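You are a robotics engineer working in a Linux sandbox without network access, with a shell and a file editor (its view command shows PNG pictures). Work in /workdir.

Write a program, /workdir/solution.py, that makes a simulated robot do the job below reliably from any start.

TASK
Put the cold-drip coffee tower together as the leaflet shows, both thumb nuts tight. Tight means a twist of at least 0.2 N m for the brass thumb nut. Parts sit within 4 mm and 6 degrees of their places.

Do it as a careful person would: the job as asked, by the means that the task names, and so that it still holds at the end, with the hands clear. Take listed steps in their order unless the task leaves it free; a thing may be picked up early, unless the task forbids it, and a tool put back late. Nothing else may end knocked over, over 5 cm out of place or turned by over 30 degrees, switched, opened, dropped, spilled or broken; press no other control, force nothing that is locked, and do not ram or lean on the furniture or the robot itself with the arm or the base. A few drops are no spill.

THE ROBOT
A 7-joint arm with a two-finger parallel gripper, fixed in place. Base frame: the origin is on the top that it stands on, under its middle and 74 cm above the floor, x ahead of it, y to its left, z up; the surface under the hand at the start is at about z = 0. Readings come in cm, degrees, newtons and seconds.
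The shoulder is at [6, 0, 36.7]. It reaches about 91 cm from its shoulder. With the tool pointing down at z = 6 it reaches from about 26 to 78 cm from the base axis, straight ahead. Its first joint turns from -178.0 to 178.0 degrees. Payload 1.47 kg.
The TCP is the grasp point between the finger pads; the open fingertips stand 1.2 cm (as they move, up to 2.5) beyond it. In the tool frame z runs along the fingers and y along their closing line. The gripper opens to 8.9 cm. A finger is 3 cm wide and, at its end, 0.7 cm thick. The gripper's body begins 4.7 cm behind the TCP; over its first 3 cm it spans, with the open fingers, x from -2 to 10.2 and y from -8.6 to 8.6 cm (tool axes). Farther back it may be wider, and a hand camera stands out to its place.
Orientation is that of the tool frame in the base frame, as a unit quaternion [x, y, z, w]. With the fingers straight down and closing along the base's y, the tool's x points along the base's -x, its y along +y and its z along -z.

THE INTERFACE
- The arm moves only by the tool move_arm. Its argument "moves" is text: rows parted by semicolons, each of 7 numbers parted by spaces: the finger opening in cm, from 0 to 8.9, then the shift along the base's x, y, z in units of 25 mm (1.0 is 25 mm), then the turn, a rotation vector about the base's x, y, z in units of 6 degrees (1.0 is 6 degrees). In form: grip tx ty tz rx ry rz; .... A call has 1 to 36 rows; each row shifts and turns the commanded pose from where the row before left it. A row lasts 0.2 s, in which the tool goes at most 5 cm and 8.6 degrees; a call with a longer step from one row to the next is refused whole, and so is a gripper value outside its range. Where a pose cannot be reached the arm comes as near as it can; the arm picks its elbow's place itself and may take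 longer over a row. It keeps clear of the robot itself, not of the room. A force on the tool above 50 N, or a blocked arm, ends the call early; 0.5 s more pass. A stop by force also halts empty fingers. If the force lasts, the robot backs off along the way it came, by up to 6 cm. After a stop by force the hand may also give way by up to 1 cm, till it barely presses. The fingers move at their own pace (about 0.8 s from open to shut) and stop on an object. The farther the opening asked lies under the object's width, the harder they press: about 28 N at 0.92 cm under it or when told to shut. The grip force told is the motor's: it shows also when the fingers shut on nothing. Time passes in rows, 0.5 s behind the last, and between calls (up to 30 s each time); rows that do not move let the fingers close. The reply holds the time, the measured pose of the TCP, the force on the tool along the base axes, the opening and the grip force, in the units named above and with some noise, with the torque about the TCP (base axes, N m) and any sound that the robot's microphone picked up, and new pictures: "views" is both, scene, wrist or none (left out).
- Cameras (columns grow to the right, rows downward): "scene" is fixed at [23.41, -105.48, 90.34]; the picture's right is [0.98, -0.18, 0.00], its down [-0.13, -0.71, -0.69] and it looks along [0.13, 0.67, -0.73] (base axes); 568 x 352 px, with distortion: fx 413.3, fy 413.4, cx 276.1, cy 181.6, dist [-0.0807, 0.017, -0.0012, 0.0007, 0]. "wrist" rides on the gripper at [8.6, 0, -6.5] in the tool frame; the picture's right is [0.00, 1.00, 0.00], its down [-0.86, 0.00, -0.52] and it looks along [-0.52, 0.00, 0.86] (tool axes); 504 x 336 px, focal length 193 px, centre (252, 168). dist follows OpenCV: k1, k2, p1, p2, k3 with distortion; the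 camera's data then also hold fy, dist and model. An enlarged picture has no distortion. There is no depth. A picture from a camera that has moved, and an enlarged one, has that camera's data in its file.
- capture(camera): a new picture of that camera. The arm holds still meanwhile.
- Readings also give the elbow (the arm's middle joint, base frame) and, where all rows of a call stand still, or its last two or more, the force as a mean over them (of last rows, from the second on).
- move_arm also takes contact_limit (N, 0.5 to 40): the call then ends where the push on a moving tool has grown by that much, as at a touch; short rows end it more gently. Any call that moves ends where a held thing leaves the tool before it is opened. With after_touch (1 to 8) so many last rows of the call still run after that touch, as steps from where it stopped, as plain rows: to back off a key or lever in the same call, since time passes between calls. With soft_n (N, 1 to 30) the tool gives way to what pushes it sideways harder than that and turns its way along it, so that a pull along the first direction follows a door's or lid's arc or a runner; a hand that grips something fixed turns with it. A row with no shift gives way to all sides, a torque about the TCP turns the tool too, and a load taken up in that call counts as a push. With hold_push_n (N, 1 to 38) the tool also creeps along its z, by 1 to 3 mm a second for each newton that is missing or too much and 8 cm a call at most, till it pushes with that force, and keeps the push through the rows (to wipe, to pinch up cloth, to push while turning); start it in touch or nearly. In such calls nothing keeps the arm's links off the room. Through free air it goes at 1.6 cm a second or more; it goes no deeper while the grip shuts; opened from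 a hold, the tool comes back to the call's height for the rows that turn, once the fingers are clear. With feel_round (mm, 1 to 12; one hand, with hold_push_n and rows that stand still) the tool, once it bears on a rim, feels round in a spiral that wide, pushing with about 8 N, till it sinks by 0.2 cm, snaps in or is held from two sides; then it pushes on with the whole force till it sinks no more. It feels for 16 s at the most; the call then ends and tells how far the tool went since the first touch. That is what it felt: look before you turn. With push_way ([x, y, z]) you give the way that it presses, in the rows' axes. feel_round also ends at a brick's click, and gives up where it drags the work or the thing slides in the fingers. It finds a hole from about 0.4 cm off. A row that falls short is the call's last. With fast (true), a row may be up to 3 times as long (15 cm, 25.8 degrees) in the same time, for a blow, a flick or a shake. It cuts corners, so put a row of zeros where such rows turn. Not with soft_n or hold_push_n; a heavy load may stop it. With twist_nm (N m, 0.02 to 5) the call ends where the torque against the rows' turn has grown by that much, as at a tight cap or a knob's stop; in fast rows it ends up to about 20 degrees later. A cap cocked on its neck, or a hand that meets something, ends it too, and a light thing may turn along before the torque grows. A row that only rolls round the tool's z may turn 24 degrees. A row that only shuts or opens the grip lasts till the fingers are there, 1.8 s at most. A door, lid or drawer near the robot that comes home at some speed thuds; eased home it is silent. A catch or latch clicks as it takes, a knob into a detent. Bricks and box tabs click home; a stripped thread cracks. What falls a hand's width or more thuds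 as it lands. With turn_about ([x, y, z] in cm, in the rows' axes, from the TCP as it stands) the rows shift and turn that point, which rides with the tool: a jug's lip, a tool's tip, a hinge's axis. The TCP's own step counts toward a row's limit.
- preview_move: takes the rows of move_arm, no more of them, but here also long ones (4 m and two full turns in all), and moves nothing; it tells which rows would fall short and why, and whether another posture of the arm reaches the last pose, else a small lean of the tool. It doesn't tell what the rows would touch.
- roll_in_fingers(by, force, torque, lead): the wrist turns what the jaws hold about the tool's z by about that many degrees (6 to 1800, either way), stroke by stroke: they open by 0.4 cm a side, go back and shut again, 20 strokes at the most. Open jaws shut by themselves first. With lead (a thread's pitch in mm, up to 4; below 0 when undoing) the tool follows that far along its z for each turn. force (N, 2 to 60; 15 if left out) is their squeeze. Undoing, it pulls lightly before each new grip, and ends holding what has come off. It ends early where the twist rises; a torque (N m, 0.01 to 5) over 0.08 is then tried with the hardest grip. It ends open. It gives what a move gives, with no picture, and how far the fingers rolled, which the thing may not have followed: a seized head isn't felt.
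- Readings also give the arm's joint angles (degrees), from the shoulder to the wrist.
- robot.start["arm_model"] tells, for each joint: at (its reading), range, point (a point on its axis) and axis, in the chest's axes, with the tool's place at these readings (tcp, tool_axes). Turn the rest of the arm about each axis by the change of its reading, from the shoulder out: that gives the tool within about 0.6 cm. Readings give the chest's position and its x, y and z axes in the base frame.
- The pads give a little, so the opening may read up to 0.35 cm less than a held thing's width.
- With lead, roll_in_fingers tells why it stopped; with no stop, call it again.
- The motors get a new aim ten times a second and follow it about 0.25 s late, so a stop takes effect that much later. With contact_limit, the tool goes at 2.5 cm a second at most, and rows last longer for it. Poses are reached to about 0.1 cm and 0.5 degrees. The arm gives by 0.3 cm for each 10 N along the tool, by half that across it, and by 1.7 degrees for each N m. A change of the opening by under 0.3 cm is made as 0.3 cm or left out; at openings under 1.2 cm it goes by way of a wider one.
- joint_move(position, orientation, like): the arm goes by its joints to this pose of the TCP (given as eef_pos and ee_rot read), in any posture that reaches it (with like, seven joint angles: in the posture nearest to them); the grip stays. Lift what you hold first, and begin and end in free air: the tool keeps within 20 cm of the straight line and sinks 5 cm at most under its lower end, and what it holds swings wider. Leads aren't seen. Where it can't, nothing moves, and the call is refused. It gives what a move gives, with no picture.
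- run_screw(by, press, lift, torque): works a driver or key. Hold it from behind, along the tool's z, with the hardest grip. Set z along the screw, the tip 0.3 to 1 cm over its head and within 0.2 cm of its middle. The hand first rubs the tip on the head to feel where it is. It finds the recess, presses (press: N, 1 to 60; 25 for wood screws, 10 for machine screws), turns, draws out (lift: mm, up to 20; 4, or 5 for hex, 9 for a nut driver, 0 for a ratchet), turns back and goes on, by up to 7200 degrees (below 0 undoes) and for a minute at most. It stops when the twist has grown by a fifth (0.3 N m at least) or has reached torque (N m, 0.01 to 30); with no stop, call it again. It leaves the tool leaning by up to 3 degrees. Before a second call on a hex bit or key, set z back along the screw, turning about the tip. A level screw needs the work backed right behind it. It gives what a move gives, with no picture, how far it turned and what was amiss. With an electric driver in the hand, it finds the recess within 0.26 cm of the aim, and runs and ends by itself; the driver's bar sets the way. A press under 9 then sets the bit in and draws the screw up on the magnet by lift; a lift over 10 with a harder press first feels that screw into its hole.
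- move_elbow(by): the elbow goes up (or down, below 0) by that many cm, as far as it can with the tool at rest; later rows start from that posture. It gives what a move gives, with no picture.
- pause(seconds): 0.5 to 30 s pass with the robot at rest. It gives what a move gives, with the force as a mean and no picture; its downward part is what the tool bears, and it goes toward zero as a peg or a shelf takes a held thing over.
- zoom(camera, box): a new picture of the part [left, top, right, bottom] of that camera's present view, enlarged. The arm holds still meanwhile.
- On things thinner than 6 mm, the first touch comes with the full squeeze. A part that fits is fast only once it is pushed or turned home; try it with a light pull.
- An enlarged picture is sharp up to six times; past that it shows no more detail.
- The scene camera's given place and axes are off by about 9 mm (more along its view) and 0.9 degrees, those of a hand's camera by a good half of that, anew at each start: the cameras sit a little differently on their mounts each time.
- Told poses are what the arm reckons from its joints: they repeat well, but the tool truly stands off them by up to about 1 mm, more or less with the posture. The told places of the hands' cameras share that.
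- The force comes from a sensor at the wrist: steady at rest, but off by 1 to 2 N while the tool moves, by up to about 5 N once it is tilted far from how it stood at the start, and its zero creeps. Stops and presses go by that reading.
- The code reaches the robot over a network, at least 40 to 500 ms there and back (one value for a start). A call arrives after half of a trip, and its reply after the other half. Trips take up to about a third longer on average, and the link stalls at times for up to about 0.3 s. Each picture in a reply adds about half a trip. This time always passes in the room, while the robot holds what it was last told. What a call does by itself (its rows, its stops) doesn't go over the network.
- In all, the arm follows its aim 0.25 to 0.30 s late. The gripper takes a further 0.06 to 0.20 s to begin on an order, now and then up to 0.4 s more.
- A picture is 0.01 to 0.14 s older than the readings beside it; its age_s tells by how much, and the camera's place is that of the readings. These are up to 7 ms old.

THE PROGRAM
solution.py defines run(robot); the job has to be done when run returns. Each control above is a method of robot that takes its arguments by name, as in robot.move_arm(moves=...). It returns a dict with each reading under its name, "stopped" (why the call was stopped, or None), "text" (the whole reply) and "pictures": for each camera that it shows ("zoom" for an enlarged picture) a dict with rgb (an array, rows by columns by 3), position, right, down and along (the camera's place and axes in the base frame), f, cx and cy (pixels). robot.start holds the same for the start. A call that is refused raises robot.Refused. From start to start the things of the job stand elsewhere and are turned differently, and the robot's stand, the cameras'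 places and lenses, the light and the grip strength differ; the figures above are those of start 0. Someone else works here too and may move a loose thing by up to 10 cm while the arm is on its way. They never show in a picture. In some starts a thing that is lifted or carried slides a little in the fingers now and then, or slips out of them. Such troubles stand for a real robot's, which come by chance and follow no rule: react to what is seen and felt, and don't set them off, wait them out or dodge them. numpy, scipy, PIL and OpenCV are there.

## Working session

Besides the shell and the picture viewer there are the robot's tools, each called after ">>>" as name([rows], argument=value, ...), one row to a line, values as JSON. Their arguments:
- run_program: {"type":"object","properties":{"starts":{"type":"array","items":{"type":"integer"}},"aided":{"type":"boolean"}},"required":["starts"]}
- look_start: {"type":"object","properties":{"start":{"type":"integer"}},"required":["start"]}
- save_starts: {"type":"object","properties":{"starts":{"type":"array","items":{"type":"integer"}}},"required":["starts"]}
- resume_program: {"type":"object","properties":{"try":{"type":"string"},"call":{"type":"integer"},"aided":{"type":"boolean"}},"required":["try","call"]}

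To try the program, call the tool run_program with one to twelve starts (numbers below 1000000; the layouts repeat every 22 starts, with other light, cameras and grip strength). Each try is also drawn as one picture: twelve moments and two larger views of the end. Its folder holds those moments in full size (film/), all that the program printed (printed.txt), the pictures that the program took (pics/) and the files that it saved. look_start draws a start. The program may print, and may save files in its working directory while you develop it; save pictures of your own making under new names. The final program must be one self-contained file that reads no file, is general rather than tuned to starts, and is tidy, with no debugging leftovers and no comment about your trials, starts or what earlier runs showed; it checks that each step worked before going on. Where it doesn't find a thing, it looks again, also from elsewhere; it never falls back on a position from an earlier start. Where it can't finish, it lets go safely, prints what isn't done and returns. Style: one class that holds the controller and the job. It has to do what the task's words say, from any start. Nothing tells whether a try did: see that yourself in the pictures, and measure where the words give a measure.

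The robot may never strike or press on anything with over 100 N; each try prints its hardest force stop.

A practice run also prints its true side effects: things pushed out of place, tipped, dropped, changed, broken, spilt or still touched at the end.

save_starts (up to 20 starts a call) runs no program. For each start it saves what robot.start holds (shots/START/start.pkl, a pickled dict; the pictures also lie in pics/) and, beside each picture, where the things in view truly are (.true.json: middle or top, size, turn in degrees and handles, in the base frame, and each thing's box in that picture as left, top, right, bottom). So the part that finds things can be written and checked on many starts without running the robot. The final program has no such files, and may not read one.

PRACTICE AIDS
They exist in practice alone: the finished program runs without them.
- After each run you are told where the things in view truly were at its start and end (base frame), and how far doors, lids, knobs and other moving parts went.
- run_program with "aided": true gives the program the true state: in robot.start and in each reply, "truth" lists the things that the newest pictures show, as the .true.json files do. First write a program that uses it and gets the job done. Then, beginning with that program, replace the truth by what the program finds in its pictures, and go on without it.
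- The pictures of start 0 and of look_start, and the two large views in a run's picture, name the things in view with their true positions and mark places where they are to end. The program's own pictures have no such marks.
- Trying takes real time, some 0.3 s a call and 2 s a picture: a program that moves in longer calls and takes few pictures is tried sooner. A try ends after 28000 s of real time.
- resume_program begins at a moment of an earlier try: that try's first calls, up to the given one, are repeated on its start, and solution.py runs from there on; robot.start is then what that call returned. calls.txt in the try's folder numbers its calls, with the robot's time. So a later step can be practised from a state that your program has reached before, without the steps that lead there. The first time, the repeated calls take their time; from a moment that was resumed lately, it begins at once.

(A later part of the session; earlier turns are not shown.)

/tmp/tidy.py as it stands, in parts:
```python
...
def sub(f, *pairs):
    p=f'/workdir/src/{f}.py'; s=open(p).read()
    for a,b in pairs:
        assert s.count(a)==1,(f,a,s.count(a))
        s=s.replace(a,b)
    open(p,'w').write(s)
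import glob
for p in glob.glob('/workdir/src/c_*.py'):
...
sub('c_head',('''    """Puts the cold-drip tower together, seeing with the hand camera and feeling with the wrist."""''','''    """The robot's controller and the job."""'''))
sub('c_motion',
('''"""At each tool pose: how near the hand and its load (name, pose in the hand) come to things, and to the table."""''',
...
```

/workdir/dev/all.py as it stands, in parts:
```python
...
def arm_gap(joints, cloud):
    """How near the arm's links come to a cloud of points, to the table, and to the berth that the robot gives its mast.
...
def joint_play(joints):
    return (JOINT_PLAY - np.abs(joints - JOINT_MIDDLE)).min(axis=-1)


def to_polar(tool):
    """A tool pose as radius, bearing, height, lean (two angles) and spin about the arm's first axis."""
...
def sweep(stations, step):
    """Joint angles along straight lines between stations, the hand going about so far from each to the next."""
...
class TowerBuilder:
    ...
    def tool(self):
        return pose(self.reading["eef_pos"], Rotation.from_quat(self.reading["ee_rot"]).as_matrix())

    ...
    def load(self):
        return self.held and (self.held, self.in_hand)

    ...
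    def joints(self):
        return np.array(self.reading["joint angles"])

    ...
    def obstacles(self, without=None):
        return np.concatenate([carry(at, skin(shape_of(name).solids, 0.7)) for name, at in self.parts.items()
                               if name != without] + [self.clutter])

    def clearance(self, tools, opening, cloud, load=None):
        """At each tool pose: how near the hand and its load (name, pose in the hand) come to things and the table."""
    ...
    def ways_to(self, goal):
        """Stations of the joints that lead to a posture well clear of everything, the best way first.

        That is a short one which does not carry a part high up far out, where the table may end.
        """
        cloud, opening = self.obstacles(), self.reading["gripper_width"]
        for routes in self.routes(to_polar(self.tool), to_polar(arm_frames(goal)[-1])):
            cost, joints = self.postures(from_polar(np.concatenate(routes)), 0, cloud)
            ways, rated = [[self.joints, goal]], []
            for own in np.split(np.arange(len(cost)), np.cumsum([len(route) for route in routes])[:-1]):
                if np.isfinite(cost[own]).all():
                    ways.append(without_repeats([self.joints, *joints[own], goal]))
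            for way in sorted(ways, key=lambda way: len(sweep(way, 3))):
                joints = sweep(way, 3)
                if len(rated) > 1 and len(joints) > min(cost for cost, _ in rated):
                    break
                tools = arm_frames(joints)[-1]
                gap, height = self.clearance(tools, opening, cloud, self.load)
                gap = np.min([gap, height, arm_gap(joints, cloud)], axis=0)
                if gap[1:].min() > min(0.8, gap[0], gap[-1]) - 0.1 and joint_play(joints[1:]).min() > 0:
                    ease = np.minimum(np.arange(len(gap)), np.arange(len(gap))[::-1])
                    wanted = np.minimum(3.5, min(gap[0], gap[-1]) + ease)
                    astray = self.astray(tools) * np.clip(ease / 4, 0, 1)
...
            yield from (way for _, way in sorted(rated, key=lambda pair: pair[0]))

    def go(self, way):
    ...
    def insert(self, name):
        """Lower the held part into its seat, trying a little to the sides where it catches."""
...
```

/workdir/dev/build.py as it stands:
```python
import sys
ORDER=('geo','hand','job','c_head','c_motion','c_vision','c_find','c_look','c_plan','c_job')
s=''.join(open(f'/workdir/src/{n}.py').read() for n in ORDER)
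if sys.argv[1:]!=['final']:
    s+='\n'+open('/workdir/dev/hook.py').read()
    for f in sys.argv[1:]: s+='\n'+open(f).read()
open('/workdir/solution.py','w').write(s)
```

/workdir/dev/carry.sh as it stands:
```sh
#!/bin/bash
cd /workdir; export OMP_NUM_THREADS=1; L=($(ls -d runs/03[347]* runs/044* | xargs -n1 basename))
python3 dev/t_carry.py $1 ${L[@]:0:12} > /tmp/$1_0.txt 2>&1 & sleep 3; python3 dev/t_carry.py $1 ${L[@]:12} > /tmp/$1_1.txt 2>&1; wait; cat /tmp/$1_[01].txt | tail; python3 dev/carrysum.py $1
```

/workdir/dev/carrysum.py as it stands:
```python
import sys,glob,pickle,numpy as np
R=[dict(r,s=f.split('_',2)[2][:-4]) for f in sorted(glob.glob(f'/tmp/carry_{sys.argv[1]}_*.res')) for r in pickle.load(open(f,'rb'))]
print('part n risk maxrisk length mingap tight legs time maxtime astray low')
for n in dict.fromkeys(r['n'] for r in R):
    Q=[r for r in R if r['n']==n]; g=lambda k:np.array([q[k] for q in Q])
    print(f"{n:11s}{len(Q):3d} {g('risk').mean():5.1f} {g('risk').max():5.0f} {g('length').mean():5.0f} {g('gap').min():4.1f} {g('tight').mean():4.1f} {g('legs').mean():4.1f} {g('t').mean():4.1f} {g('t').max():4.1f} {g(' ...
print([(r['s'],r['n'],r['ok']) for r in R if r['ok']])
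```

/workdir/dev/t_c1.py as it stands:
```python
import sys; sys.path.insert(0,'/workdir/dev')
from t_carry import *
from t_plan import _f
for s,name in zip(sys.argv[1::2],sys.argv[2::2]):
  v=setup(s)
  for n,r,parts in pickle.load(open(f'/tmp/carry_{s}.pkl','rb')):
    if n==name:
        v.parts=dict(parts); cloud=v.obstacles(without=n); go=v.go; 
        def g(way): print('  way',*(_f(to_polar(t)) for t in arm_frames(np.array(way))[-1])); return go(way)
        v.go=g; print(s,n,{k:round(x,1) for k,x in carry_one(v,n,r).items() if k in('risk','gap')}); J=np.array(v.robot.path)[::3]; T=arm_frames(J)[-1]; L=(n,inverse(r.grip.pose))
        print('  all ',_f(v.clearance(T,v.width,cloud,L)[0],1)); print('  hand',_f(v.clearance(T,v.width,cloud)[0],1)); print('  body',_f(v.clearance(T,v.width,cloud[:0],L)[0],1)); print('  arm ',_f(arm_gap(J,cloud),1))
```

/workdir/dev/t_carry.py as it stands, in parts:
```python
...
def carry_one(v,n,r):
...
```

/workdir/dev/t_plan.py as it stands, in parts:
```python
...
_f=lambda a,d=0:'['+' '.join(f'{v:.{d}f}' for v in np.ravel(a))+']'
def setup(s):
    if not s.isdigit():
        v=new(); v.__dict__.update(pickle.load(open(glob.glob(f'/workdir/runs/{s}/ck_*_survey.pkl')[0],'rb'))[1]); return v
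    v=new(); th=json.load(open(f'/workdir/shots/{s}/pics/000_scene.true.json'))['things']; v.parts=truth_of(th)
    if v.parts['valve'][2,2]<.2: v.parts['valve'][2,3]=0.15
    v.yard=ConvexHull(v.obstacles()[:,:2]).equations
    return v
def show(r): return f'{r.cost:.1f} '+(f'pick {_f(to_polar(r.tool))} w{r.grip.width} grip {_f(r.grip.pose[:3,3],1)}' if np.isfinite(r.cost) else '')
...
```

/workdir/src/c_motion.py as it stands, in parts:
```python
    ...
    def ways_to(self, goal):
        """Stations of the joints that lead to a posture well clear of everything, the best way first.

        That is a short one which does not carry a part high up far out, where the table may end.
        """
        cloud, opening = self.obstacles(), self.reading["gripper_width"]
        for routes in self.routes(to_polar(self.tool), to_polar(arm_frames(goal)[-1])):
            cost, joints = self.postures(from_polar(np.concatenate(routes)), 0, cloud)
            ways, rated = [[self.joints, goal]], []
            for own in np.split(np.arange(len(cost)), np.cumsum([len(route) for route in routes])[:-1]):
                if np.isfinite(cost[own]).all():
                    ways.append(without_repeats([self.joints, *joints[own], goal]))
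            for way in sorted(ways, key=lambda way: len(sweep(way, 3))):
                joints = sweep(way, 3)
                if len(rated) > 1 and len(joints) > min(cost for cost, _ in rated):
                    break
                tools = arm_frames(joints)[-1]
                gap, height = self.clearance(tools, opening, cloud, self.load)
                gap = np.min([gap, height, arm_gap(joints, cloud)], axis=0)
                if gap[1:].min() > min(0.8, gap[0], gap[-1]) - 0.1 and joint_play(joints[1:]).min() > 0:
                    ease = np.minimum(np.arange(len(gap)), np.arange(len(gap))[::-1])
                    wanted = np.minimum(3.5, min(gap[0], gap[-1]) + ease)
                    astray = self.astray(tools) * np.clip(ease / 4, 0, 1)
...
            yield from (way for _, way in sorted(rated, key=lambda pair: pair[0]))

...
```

```bash
cd /workdir && exec 2>&1; python3 - <<'E'
exec(open('/tmp/tidy.py').read().split('import glob')[0])
sub('c_motion',('''        cloud, opening = self.obstacles(), self.reading["gripper_width"]
        for routes''','''        cloud, opening, rated = self.obstacles(), self.reading["gripper_width"], []
        for routes'''),
('''            ways, rated = [[self.joints, goal]], []
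''','''            ways = [[self.joints, goal]]
'''),
('''            yield from (way for _, way in sorted(rated, key=lambda pair: pair[0]))
''','''            rated.sort(key=lambda pair: pair[0])
            while rated and rated[0][0] < 250:
                yield rated.pop(0)[1]
        yield from (way for _, way in rated)
'''))
E
time dev/carry.sh new4; python3 - <<'E'
import glob,pickle
for f in sorted(glob.glob('/tmp/carry_new4_*.res')):
    for r,o in zip(pickle.load(open(f,'rb')),pickle.load(open(f.replace('new4','old'),'rb'))):
        if r['gap']<min(o['gap']-.3,2.2) or r['tight']>o['tight']+3 or r['risk']>o['risk']+15 or r['t']>8: print(f[16:-4],r['n'],*(f"{k} {r[k]:.1f}" for k in ('gap','tight','at','of','g0','risk','t')),'old',f"{o['gap']:.1f} {o['tight']:.1f} {o['risk']:.0f}")
E
```

```text
part n risk maxrisk length mingap tight legs time maxtime astray low
beaker      17   4.8    31    52  1.1 10.1  5.0  2.5 10.2  0.0  4.8
dark shelf  24  20.0    80    53  0.7  0.4  4.5  1.1  1.7  0.2  5.4
cup         24   9.2    36    56  2.2  0.6  5.5  1.0  2.1  0.0  7.2
filter      24   9.8    29    57  1.6  0.0  5.8  1.3  2.0  0.0  7.3
pale shelf  24  15.6    55    59 -0.4  1.0  5.1  2.6  8.0  0.0  6.1
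nut 1       24  20.1    39    53  0.3  0.1  4.7  1.9  3.1  0.1  6.6
nut 2       24  11.8    29    49  1.5  0.4  4.0  1.8  7.0  0.0  6.3
tank        24  12.1    54    53  1.1  0.2  5.3  1.1  1.8  0.0  7.2
lid         24  13.4    35    64  1.5  0.1  5.5  1.5  2.6  0.0  6.7
valve       22  39.1   207    68  0.9  1.9  5.1  2.8 19.0  0.3  5.5
[]

real	3m33.840s
user	6m41.204s
sys	0m1.226s
033_start21 valve gap 0.9 tight 24.0 at 163.0 of 292.0 g0 0.3 risk 131.9 t 5.2 old 1.4 24.0 169
033_start25 beaker gap 1.4 tight 12.0 at 77.0 of 87.0 g0 4.5 risk 2.1 t 1.6 old 1.3 7.3 32
033_start49 dark shelf gap 3.0 tight 0.0 at 172.0 of 182.0 g0 9.0 risk 79.7 t 1.5 old 3.0 0.0 55
034_start24 valve gap 1.1 tight 9.4 at 27.0 of 239.0 g0 1.9 risk 113.8 t 13.7 old 1.1 5.1 74
034_start43 valve gap 2.9 tight 0.3 at 236.0 of 248.0 g0 4.1 risk 207.2 t 19.0 old 2.9 0.3 231
034_start44 dark shelf gap 2.7 tight 0.0 at 72.0 of 184.0 g0 4.4 risk 58.7 t 1.7 old 1.3 8.1 25
037_start32 pale shelf gap -0.4 tight 6.6 at 0.0 of 155.0 g0 0.2 risk 1.4 t 4.7 old 0.1 4.4 20
037_start35 beaker gap 1.4 tight 11.6 at 103.0 of 113.0 g0 5.8 risk 30.6 t 2.0 old 1.2 7.8 31
037_start36 beaker gap 1.1 tight 11.4 at 157.0 of 168.0 g0 5.0 risk 10.0 t 10.2 old 1.1 9.7 1
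037_start39 nut 2 gap 1.8 tight 2.4 at 108.0 of 194.0 g0 3.7 risk 7.2 t 5.6 old 2.6 0.0 28
037_start40 pale shelf gap 2.5 tight 0.4 at 196.0 of 206.0 g0 4.1 risk 23.3 t 8.0 old 2.5 0.4 59
044_start47 beaker gap 1.4 tight 12.0 at 77.0 of 87.0 g0 4.5 risk 2.2 t 1.6 old 1.3 7.3 33
```

```bash
cd /workdir && sed -i 's/\[::3\]/[:int(os.environ.get("N",999)):int(os.environ.get("K",3))]/' dev/t_c1.py && N=24 K=1 python3 dev/t_c1.py 037_start32 "pale shelf" | cut -c1-260; N=300 K=6 python3 dev/t_c1.py 033_start21 valve | cut -c1-260
```

```text
  way [22 42 10 14 15 138] [38 42 38 0 0 138] [44 36 38 -0 0 -20] [44 36 30 -7 -19 -20]
  way [44 36 30 -7 -19 -20] [42 24 30 -3 -20 -8] [42 24 29 -3 -20 -8]
037_start32 pale shelf {'risk': np.float64(1.4), 'gap': np.float64(-0.4)}
  all  [0.2 0.1 -0.1 -0.4 -0.1 0.3 0.5 0.8 1.2 1.5 1.8 2.1 2.4 2.7 2.7 2.4 2.1 1.9 1.9 1.9 2.1 2.4 2.7 3.2]
  hand [5.7 5.5 5.3 5.2 5.1 5.0 4.9 4.8 4.7 4.7 4.7 4.6 4.4 4.3 4.1 4.0 4.0 4.1 4.1 4.2 4.3 4.4 4.5 4.7]
  body [0.2 0.1 -0.1 -0.4 -0.1 0.3 0.5 0.8 1.2 1.5 1.8 2.1 2.4 2.7 3.1 3.5 3.8 4.2 4.6 5.0 5.4 5.8 6.2 6.7]
  arm  [4.0 4.0 4.0 4.0 4.0 4.0 4.0 4.0 4.0 4.0 4.0 4.0 4.0 4.0 4.0 4.0 4.0 4.0 4.0 4.0 4.0 4.0 4.0 4.0]
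  way [16 -25 10 9 6 39] [30 -25 52 9 6 39] [30 -14 52 0 0 90] [29 -14 40 0 0 90]
  way [29 -14 40 0 0 90] [34 -14 40 0 0 90] [38 -14 45 0 0 90] [40 -12 45 -47 55 40] [40 -12 41 -47 55 40]
033_start21 valve {'risk': np.float64(131.9), 'gap': np.float64(0.9)}
  all  [0.3 2.1 1.5 1.5 2.3 2.6 1.9 3.1 6.3 9.0 9.0 9.0 9.0 9.0 9.0 9.0 9.0 9.0 9.0 9.0 9.0 9.0 9.0 9.0 9.0 9.0 9.0 9.0 8.1 7.2 6.4 7.9 9.0 9.0 9.0 9.0 8.4 7.6 6.9 6.3 5.8 5.5 5.4 5.3 5.3 5.4 5.6 5.9 3.7]
  hand [0.3 2.1 1.5 1.5 2.3 3.9 2.5 3.1 6.3 9.0 9.0 9.0 9.0 9.0 9.0 9.0 9.0 9.0 9.0 9.0 9.0 9.0 9.0 9.0 9.0 9.0 9.0 9.0 8.1 7.3 7.0 8.8 9.0 9.0 9.0 9.0 9.0 9.0 9.0 9.0 9.0 9.0 9.0 9.0 9.0 9.0 9.0 9.0 9.0]
  body [3.2 6.6 8.8 9.0 9.0 9.0 9.0 9.0 9.0 9.0 9.0 9.0 9.0 9.0 9.0 9.0 9.0 9.0 9.0 9.0 9.0 9.0 9.0 9.0 9.0 9.0 9.0 9.0 9.0 9.0 9.0 9.0 9.0 9.0 9.0 9.0 9.0 9.0 9.0 9.0 9.0 9.0 9.0 9.0 9.0 9.0 9.0 9.0 9.0]
  arm  [4.0 4.0 4.0 4.0 4.0 4.0 4.0 4.0 4.0 4.0 4.0 4.0 4.0 4.0 4.0 4.0 4.0 4.0 4.0 4.0 4.0 4.0 4.0 4.0 4.0 4.0 3.1 1.7 2.0 4.0 4.0 4.0 4.0 4.0 4.0 4.0 4.0 4.0 4.0 4.0 4.0 4.0 4.0 4.0 4.0 4.0 4.0 4.0 4.0]
```

```bash
cd /workdir && exec 2>&1; python3 - <<'E'
exec(open('/tmp/tidy.py').read().split('import glob')[0])
sub('c_motion',('''                joints = sweep(way, 3)
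''','''                joints = sweep(way, 1.5)
'''),
('''                    ease = np.minimum(np.arange(len(gap)), np.arange(len(gap))[::-1])
''','''                    ease = np.minimum(np.arange(len(gap)), np.arange(len(gap))[::-1]) / 2
'''),('rated[0][0] < 250','rated[0][0] < 500'),('min(0.8, gap[0], gap[-1]) - 0.1 and','min(0.8, gap[0], gap[-1]) - 0.15 and'))
E
grep -n "def ways_to" -A32 src/c_motion.py; time dev/carry.sh new5; python3 - <<'E'
import glob,pickle
for f in sorted(glob.glob('/tmp/carry_new5_*.res')):
    for r,o in zip(pickle.load(open(f,'rb')),pickle.load(open(f.replace('new5','old'),'rb'))):
        if r['gap']<min(o['gap']-.3,2.2) or r['tight']>o['tight']+5 or r['t']>12: print(f[16:-4],r['n'],*(f"{k} {r[k]:.1f}" for k in ('gap','tight','at','of','g0','risk','t')),'old',f"{o['gap']:.1f} {o['tight']:.1f} {o['risk']:.0f}")
E
```

```text
125:    def ways_to(self, goal):
126-        """Stations of the joints that lead to a posture well clear of everything, the best way first.
127-
128-        That is a short one which does not carry a part high up far out, where the table may end.
129-        """
130-        cloud, opening, rated = self.obstacles(), self.reading["gripper_width"], []
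131-        for routes in self.routes(to_polar(self.tool), to_polar(arm_frames(goal)[-1])):
132-            cost, joints = self.postures(from_polar(np.concatenate(routes)), 0, cloud)
133-            ways = [[self.joints, goal]]
134-            for own in np.split(np.arange(len(cost)), np.cumsum([len(route) for route in routes])[:-1]):
135-                if np.isfinite(cost[own]).all():
136-                    ways.append(without_repeats([self.joints, *joints[own], goal]))
137-            for way in sorted(ways, key=lambda way: len(sweep(way, 3))):
138-                joints = sweep(way, 1.5)
139-                if len(rated) > 1 and len(joints) > min(cost for cost, _ in rated):
140-                    break
141-                tools = arm_frames(joints)[-1]
142-                gap, height = self.clearance(tools, opening, cloud, self.load)
143-                gap = np.min([gap, height, arm_gap(joints, cloud)], axis=0)
144-                if gap[1:].min() > min(0.8, gap[0], gap[-1]) - 0.15 and joint_play(joints[1:]).min() > 0:
145-                    ease = np.minimum(np.arange(len(gap)), np.arange(len(gap))[::-1]) / 2
146-                    wanted = np.minimum(3.5, min(gap[0], gap[-1]) + ease)
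147-                    astray = self.astray(tools) * np.clip(ease / 4, 0, 1)
148-                    fall = bool(self.held) * lack(HOVER + 4, height) * lack(-12, self.outside(tools[:, :3, 3]))
149-                    rated.append(((1 + 4 * lack(gap, wanted) ** 3 + astray / 3 + fall / 60).sum(), way))
150-            rated.sort(key=lambda pair: pair[0])
151-            while rated and rated[0][0] < 500:
152-                yield rated.pop(0)[1]
153-        yield from (way for _, way in rated)
154-
155-    def go(self, way):
156-        """Take the joints through stations, in legs so short that the robot has no cause to choose another way.
157-
  File "/workdir/dev/t_carry.py", line 44, in <module>
    for n,r,parts in jobs: v.parts=dict(parts); res.append(carry_one(v,n,r))
                                                           ~~~~~~~~~^^^^^^^
  File "/workdir/dev/t_carry.py", line 25, in carry_one
    J=np.array(f.path); T=arm_frames(J)[-1]; gap,h=v.clearance(T,v.width,cloud,v.load); out=v.outside((T@v.in_hand)[:,:3,3])
                                                   ~~~~~~~~~~~^^^^^^^^^^^^^^^^^^^^^^^^
  File "/workdir/dev/all.py", line 701, in clearance
    which, index = np.nonzero((np.abs(local[..., 0]) < 19) & (np.abs(local[..., 1]) < 13)
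    ^^^^^^^^^^^^
ValueError: not enough values to unpack (expected 2, got 1)
part n risk maxrisk length mingap tight legs time maxtime astray low
beaker      16   4.5    27    50  1.1 10.8  5.1  4.1 25.1  0.0  4.8
dark shelf  21  23.4    82    60  2.4  0.0  5.1  1.2  2.2  0.3  6.2
cup         21  10.3    36    57  2.2  0.7  5.6  1.1  2.5  0.0  7.2
filter      21  10.7    29    57  1.6  0.0  5.8  1.4  2.4  0.0  7.3
pale shelf  21  15.1    47    62  0.2  1.7  5.2  4.4 13.7  0.0  1.1
nut 1       21  19.6    38    52  0.3  0.1  4.7  3.0  6.5  0.1  6.6
nut 2       21  11.1    29    49  1.5  0.4  4.2  2.9 14.2  0.0  6.3
tank        21  12.6    54    54  1.1  0.2  5.4  1.4  3.7  0.0  7.2
lid         21  14.9    35    66  1.5  0.1  5.8  2.4  4.9  0.0  6.7
valve       20  31.2   132    66  0.9  2.1  5.0  3.8 33.4  0.3  5.5
[]

real	5m13.587s
user	10m7.827s
sys	0m5.553s
033_start21 valve gap 0.9 tight 24.0 at 163.0 of 292.0 g0 0.3 risk 131.9 t 9.3 old 1.4 24.0 169
034_start24 beaker gap 1.4 tight 13.3 at 81.0 of 91.0 g0 7.6 risk 1.5 t 1.4 old 1.3 7.3 2
034_start24 valve gap 1.1 tight 9.4 at 27.0 of 239.0 g0 1.9 risk 113.8 t 33.4 old 1.1 5.1 74
037_start34 beaker gap 1.4 tight 8.2 at 104.0 of 117.0 g0 7.1 risk 4.2 t 13.8 old 1.4 8.2 4
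037_start35 nut 2 gap 2.0 tight 0.0 at 72.0 of 249.0 g0 3.3 risk 27.6 t 14.2 old 1.1 8.8 29
037_start36 beaker gap 1.1 tight 11.4 at 157.0 of 168.0 g0 5.0 risk 10.0 t 25.1 old 1.1 9.7 1
037_start36 pale shelf gap 0.7 tight 10.3 at 11.0 of 326.0 g0 0.9 risk 15.2 t 8.6 old 2.3 0.0 41
037_start39 nut 2 gap 1.8 tight 2.4 at 108.0 of 194.0 g0 3.7 risk 7.2 t 9.6 old 2.6 0.0 28
037_start40 pale shelf gap 2.5 tight 0.4 at 59.0 of 221.0 g0 4.1 risk 23.4 t 13.7 old 2.5 0.4 59
```

```bash
cd /workdir && cat > dev/t_c2.py <<'E'
import sys; sys.path.insert(0,'/workdir/dev')
from t_carry import *
from t_plan import _f
s,name=sys.argv[1:3]
v=setup(s)
for n,r,parts in pickle.load(open(f'/tmp/carry_{s}.pkl','rb')):
    if n==name:
        v.parts=dict(parts); cloud=v.obstacles(without=n); w0=v.ways_to; c0=v.climb
        def w(goal):
            L=list(itertools.islice(w0(goal),1)); J=v.joints[None]; print('from',_f(to_polar(v.tool)),_f(v.joints),'gap',_f([*v.clearance(v.tool[None],v.width,cloud,v.load),arm_gap(J,cloud),joint_play(J)],1),'to',_f(goal),_f([arm_gap(goal[None],cloud),joint_play(goal[None])],1),len(L),flush=True); return iter(L)
        def c(): x=c0(); print('climb',x); return x
        v.ways_to=w; v.climb=c; print(show(r))
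        try: print(carry_one(v,n,r))
        except Exception as e: print(e)
E
python3 dev/t_c2.py 034_start43 valve; grep -n "valve" runs/034_start43/log.txt | cut -c1-150
```

```text
14.9 pick [19 -10 3 15 -4 25] w2.2 grip [-2.0 -0.0 8.6]
from [16 -22 10 10 6 36] [-11 13 -36 158 -145 -25 85] gap [2.0 5.8 4.0 22.6] to [8 29 7 79 -23 143 -19] [4.0 35.4] 0
climb True
from [16 -22 17 10 6 36] [2 -5 -39 155 -172 -37 122] gap [1.6 12.8 4.0 3.4] to [8 29 7 79 -23 143 -19] [4.0 35.4] 0
climb True
from [16 -22 24 10 6 36] [-0 -19 -31 152 -180 -52 137] gap [1.6 19.8 4.0 -4.9] to [8 29 7 79 -23 143 -19] [4.0 35.4] 0
climb True
from [16 -22 31 10 6 36] [-1 -27 -25 145 -181 -65 142] gap [1.6 26.8 4.0 -5.9] to [8 29 7 79 -23 143 -19] [4.0 35.4] 0
climb True
from [16 -22 38 10 6 36] [-2 -30 -22 136 -180 -78 145] gap [2.0 33.8 3.4 -5.1] to [8 29 7 79 -23 143 -19] [4.0 35.4] 0
climb True
from [16 -22 45 10 6 36] [-1 -30 -20 124 -179 -89 147] gap [3.5 40.8 3.7 -3.8] to [8 29 7 79 -23 143 -19] [4.0 35.4] 0
from [16 -22 45 10 6 36] [-1 -30 -20 124 -179 -89 147] gap [3.5 40.8 3.7 -3.8] to [36 31 -31 72 -23 146 -40] [4.0 32.4] 0
from [16 -22 45 10 6 36] [-1 -30 -20 124 -179 -89 147] gap [3.5 40.8 3.7 -3.8] to [-2 50 1 49 -49 141 -50] [4.0 36.8] 0
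from [16 -22 45 10 6 36] [-1 -30 -20 124 -179 -89 147] gap [3.5 40.8 3.7 -3.8] to [-14 -38 0 139 0 79 90] [0.9 42.1] 0
from [16 -22 45 10 6 36] [-1 -30 -20 124 -179 -89 147] gap [3.5 40.8 3.7 -3.8] to [-14 -37 0 128 0 89 90] [2.1 52.9] 0
from [16 -22 45 10 6 36] [-1 -30 -20 124 -179 -89 147] gap [3.5 40.8 3.7 -3.8] to [-14 -38 0 139 0 79 -90] [0.9 42.1] 0
from [16 -22 45 10 6 36] [-1 -30 -20 124 -179 -89 147] gap [3.5 40.8 3.7 -3.8] to [-14 -37 0 128 0 89 -90] [2.1 52.9] 0
from [16 -22 45 10 6 36] [-1 -30 -20 124 -179 -89 147] gap [3.5 40.8 3.7 -3.8] to [-14 -33 0 127 0 78 0] [4.0 53.7] 0
from [16 -22 45 10 6 36] [-1 -30 -20 124 -179 -89 147] gap [3.5 40.8 3.7 -3.8] to [-14 -31 0 115 0 87 0] [4.0 65.5] 0
from [16 -22 45 10 6 36] [-1 -30 -20 124 -179 -89 147] gap [3.5 40.8 3.7 -3.8] to [1 -30 0 126 0 73 0] [4.0 54.8] 0
from [16 -22 45 10 6 36] [-1 -30 -20 124 -179 -89 147] gap [3.5 40.8 3.7 -3.8] to [1 -28 0 115 0 83 0] [4.0 66.5] 0
from [16 -22 45 10 6 36] [-1 -30 -20 124 -179 -89 147] gap [3.5 40.8 3.7 -3.8] to [-14 -18 0 121 0 57 0] [4.0 60.2] 0
from [16 -22 45 10 6 36] [-1 -30 -20 124 -179 -89 147] gap [3.5 40.8 3.7 -3.8] to [-14 -17 0 110 0 67 0] [4.0 71.0] 0
from [16 -22 45 10 6 36] [-1 -30 -20 124 -179 -89 147] gap [3.5 40.8 3.7 -3.8] to [-29 -30 0 126 0 73 0] [4.0 54.8] 0
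from [16 -22 45 10 6 36] [-1 -30 -20 124 -179 -89 147] gap [3.5 40.8 3.7 -3.8] to [-29 -28 0 115 0 83 0] [4.0 66.5] 0
from [16 -22 45 10 6 36] [-1 -30 -20 124 -179 -89 147] gap [3.5 40.8 3.7 -3.8] to [8 29 7 79 -23 143 -19] [4.0 35.4] 0
from [16 -22 45 10 6 36] [-1 -30 -20 124 -179 -89 147] gap [3.5 40.8 3.7 -3.8] to [36 31 -31 72 -23 146 -40] [4.0 32.4] 0
from [16 -22 45 10 6 36] [-1 -30 -20 124 -179 -89 147] gap [3.5 40.8 3.7 -3.8] to [-2 50 1 49 -49 141 -50] [4.0 36.8] 0
from [16 -22 45 10 6 36] [-1 -30 -20 124 -179 -89 147] gap [3.5 40.8 3.7 -3.8] to [-14 -38 0 139 0 79 90] [0.9 42.1] 0
from [16 -22 45 10 6 36] [-1 -30 -20 124 -179 -89 147] gap [3.5 40.8 3.7 -3.8] to [-14 -37 0 128 0 89 90] [2.1 52.9] 0
from [16 -22 45 10 6 36] [-1 -30 -20 124 -179 -89 147] gap [3.5 40.8 3.7 -3.8] to [-14 -38 0 139 0 79 -90] [0.9 42.1] 0
from [16 -22 45 10 6 36] [-1 -30 -20 124 -179 -89 147] gap [3.5 40.8 3.7 -3.8] to [-14 -37 0 128 0 89 -90] [2.1 52.9] 0
not enough values to unpack (expected 2, got 1)
2:[69 296s] choose_grasp valve cost 10.9 13s pick [19 -8 3 -8 18 25] w2.2 grip [-1.9 0.0 7.8]
27:[437 1133s] ===== valve t 901.0
28:[437 1138s] choose_grasp valve cost 14.9 5s pick [19 -10 3 15 -4 25] w2.2 grip [-2.0 -0.0 8.6]
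29:[437 1143s] choose_grasp valve cost 10.6 4s pick [19 -8 3 -8 18 25] w2.2 grip [-1.9 0.0 7.8]
31:[440 1159s] take valve False F0.1
32:[440 1164s] choose_grasp valve cost 16.4 5s pick [19 -7 3 -10 -5 26] w2.2 grip [-1.8 -0.0 8.3]
33:[440 1169s] choose_grasp valve cost 10.6 5s pick [19 -8 3 -8 18 25] w2.2 grip [-1.9 0.0 7.8]
35:[486 1228s] END ['beaker', 'dark shelf', 'cup', 'filter', 'pale shelf', 'nut 1', 'nut 2', 'tank', 'lid', 'valve'] t 993.2
```

```bash
cd /workdir && exec 2>&1; python3 - <<'E'
exec(open('/tmp/tidy.py').read().split('import glob')[0])
sub('c_motion',('''                joints = sweep(way, 1.5)
''','''                joints = sweep(way, 3)
'''),
('''[::-1]) / 2
''','''[::-1])
'''),('rated[0][0] < 500:','rated[0][0] < 250:  # else look for a better one first'),('min(0.8, gap[0], gap[-1]) - 0.15 and','min(0.8, gap[0], gap[-1]) - 0.1 and'))
E
diff -r src src_bak9; awk 'length>120' src/*.py; python3 dev/build.py
```

```text
diff -r src/c_look.py src_bak9/c_look.py
41,42c41
<                         far = np.linalg.norm(self.eye(view) - point) + np.linalg.norm((station - self.aim)[:3, 3]) / 12
<                         rated.append((cost + far + 12 * (over is not tool), station))
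---
>                         rated.append((cost + np.linalg.norm(self.eye(view) - point) + 12 * (over is not tool), station))
diff -r src/c_motion.py src_bak9/c_motion.py
114,117c114
<         stepped = [[np.r_[at[:2], z, at[3:]] for at, z in ((start, low), (middle, low), (middle, high), (goal, high))]
<                    for middle in start + np.outer((0.3, 0.5, 0.7), goal - start) for low in start[2] + np.array([4, 7])
<                    for high in max(start[2], goal[2]) + np.arange(0, 17, 4) if self.held and high > low + 5]
<         yield plain + stepped
---
>         yield plain
126,130c123,124
<         """Stations of the joints that lead to a posture well clear of everything, the best way first.
< 
<         That is a short one which does not carry a part high up far out, where the table may end.
<         """
<         cloud, opening, rated = self.obstacles(), self.reading["gripper_width"], []
---
>         """Stations of the joints that lead to a posture well clear of everything, the shortest way first."""
>         cloud, opening = self.obstacles(), self.reading["gripper_width"]
133c127
<             ways = [[self.joints, goal]]
---
>             ways, rated = [[self.joints, goal]], []
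142,143c136
<                 gap, height = self.clearance(tools, opening, cloud, self.load)
<                 gap = np.min([gap, height, arm_gap(joints, cloud)], axis=0)
---
>                 gap = np.min([*self.clearance(tools, opening, cloud, self.load), arm_gap(joints, cloud)], axis=0)
148,153c141,142
<                     fall = bool(self.held) * lack(HOVER + 4, height) * lack(-12, self.outside(tools[:, :3, 3]))
<                     rated.append(((1 + 4 * lack(gap, wanted) ** 3 + astray / 3 + fall / 60).sum(), way))
<             rated.sort(key=lambda pair: pair[0])
<             while rated and rated[0][0] < 250:  # else look for a better one first
<                 yield rated.pop(0)[1]
<         yield from (way for _, way in rated)
---
>                     rated.append((len(joints) + 3 * (lack(gap, wanted) ** 2).sum() + astray.sum() / 3, way))
>             yield from (way for _, way in sorted(rated, key=lambda pair: pair[0]))
```

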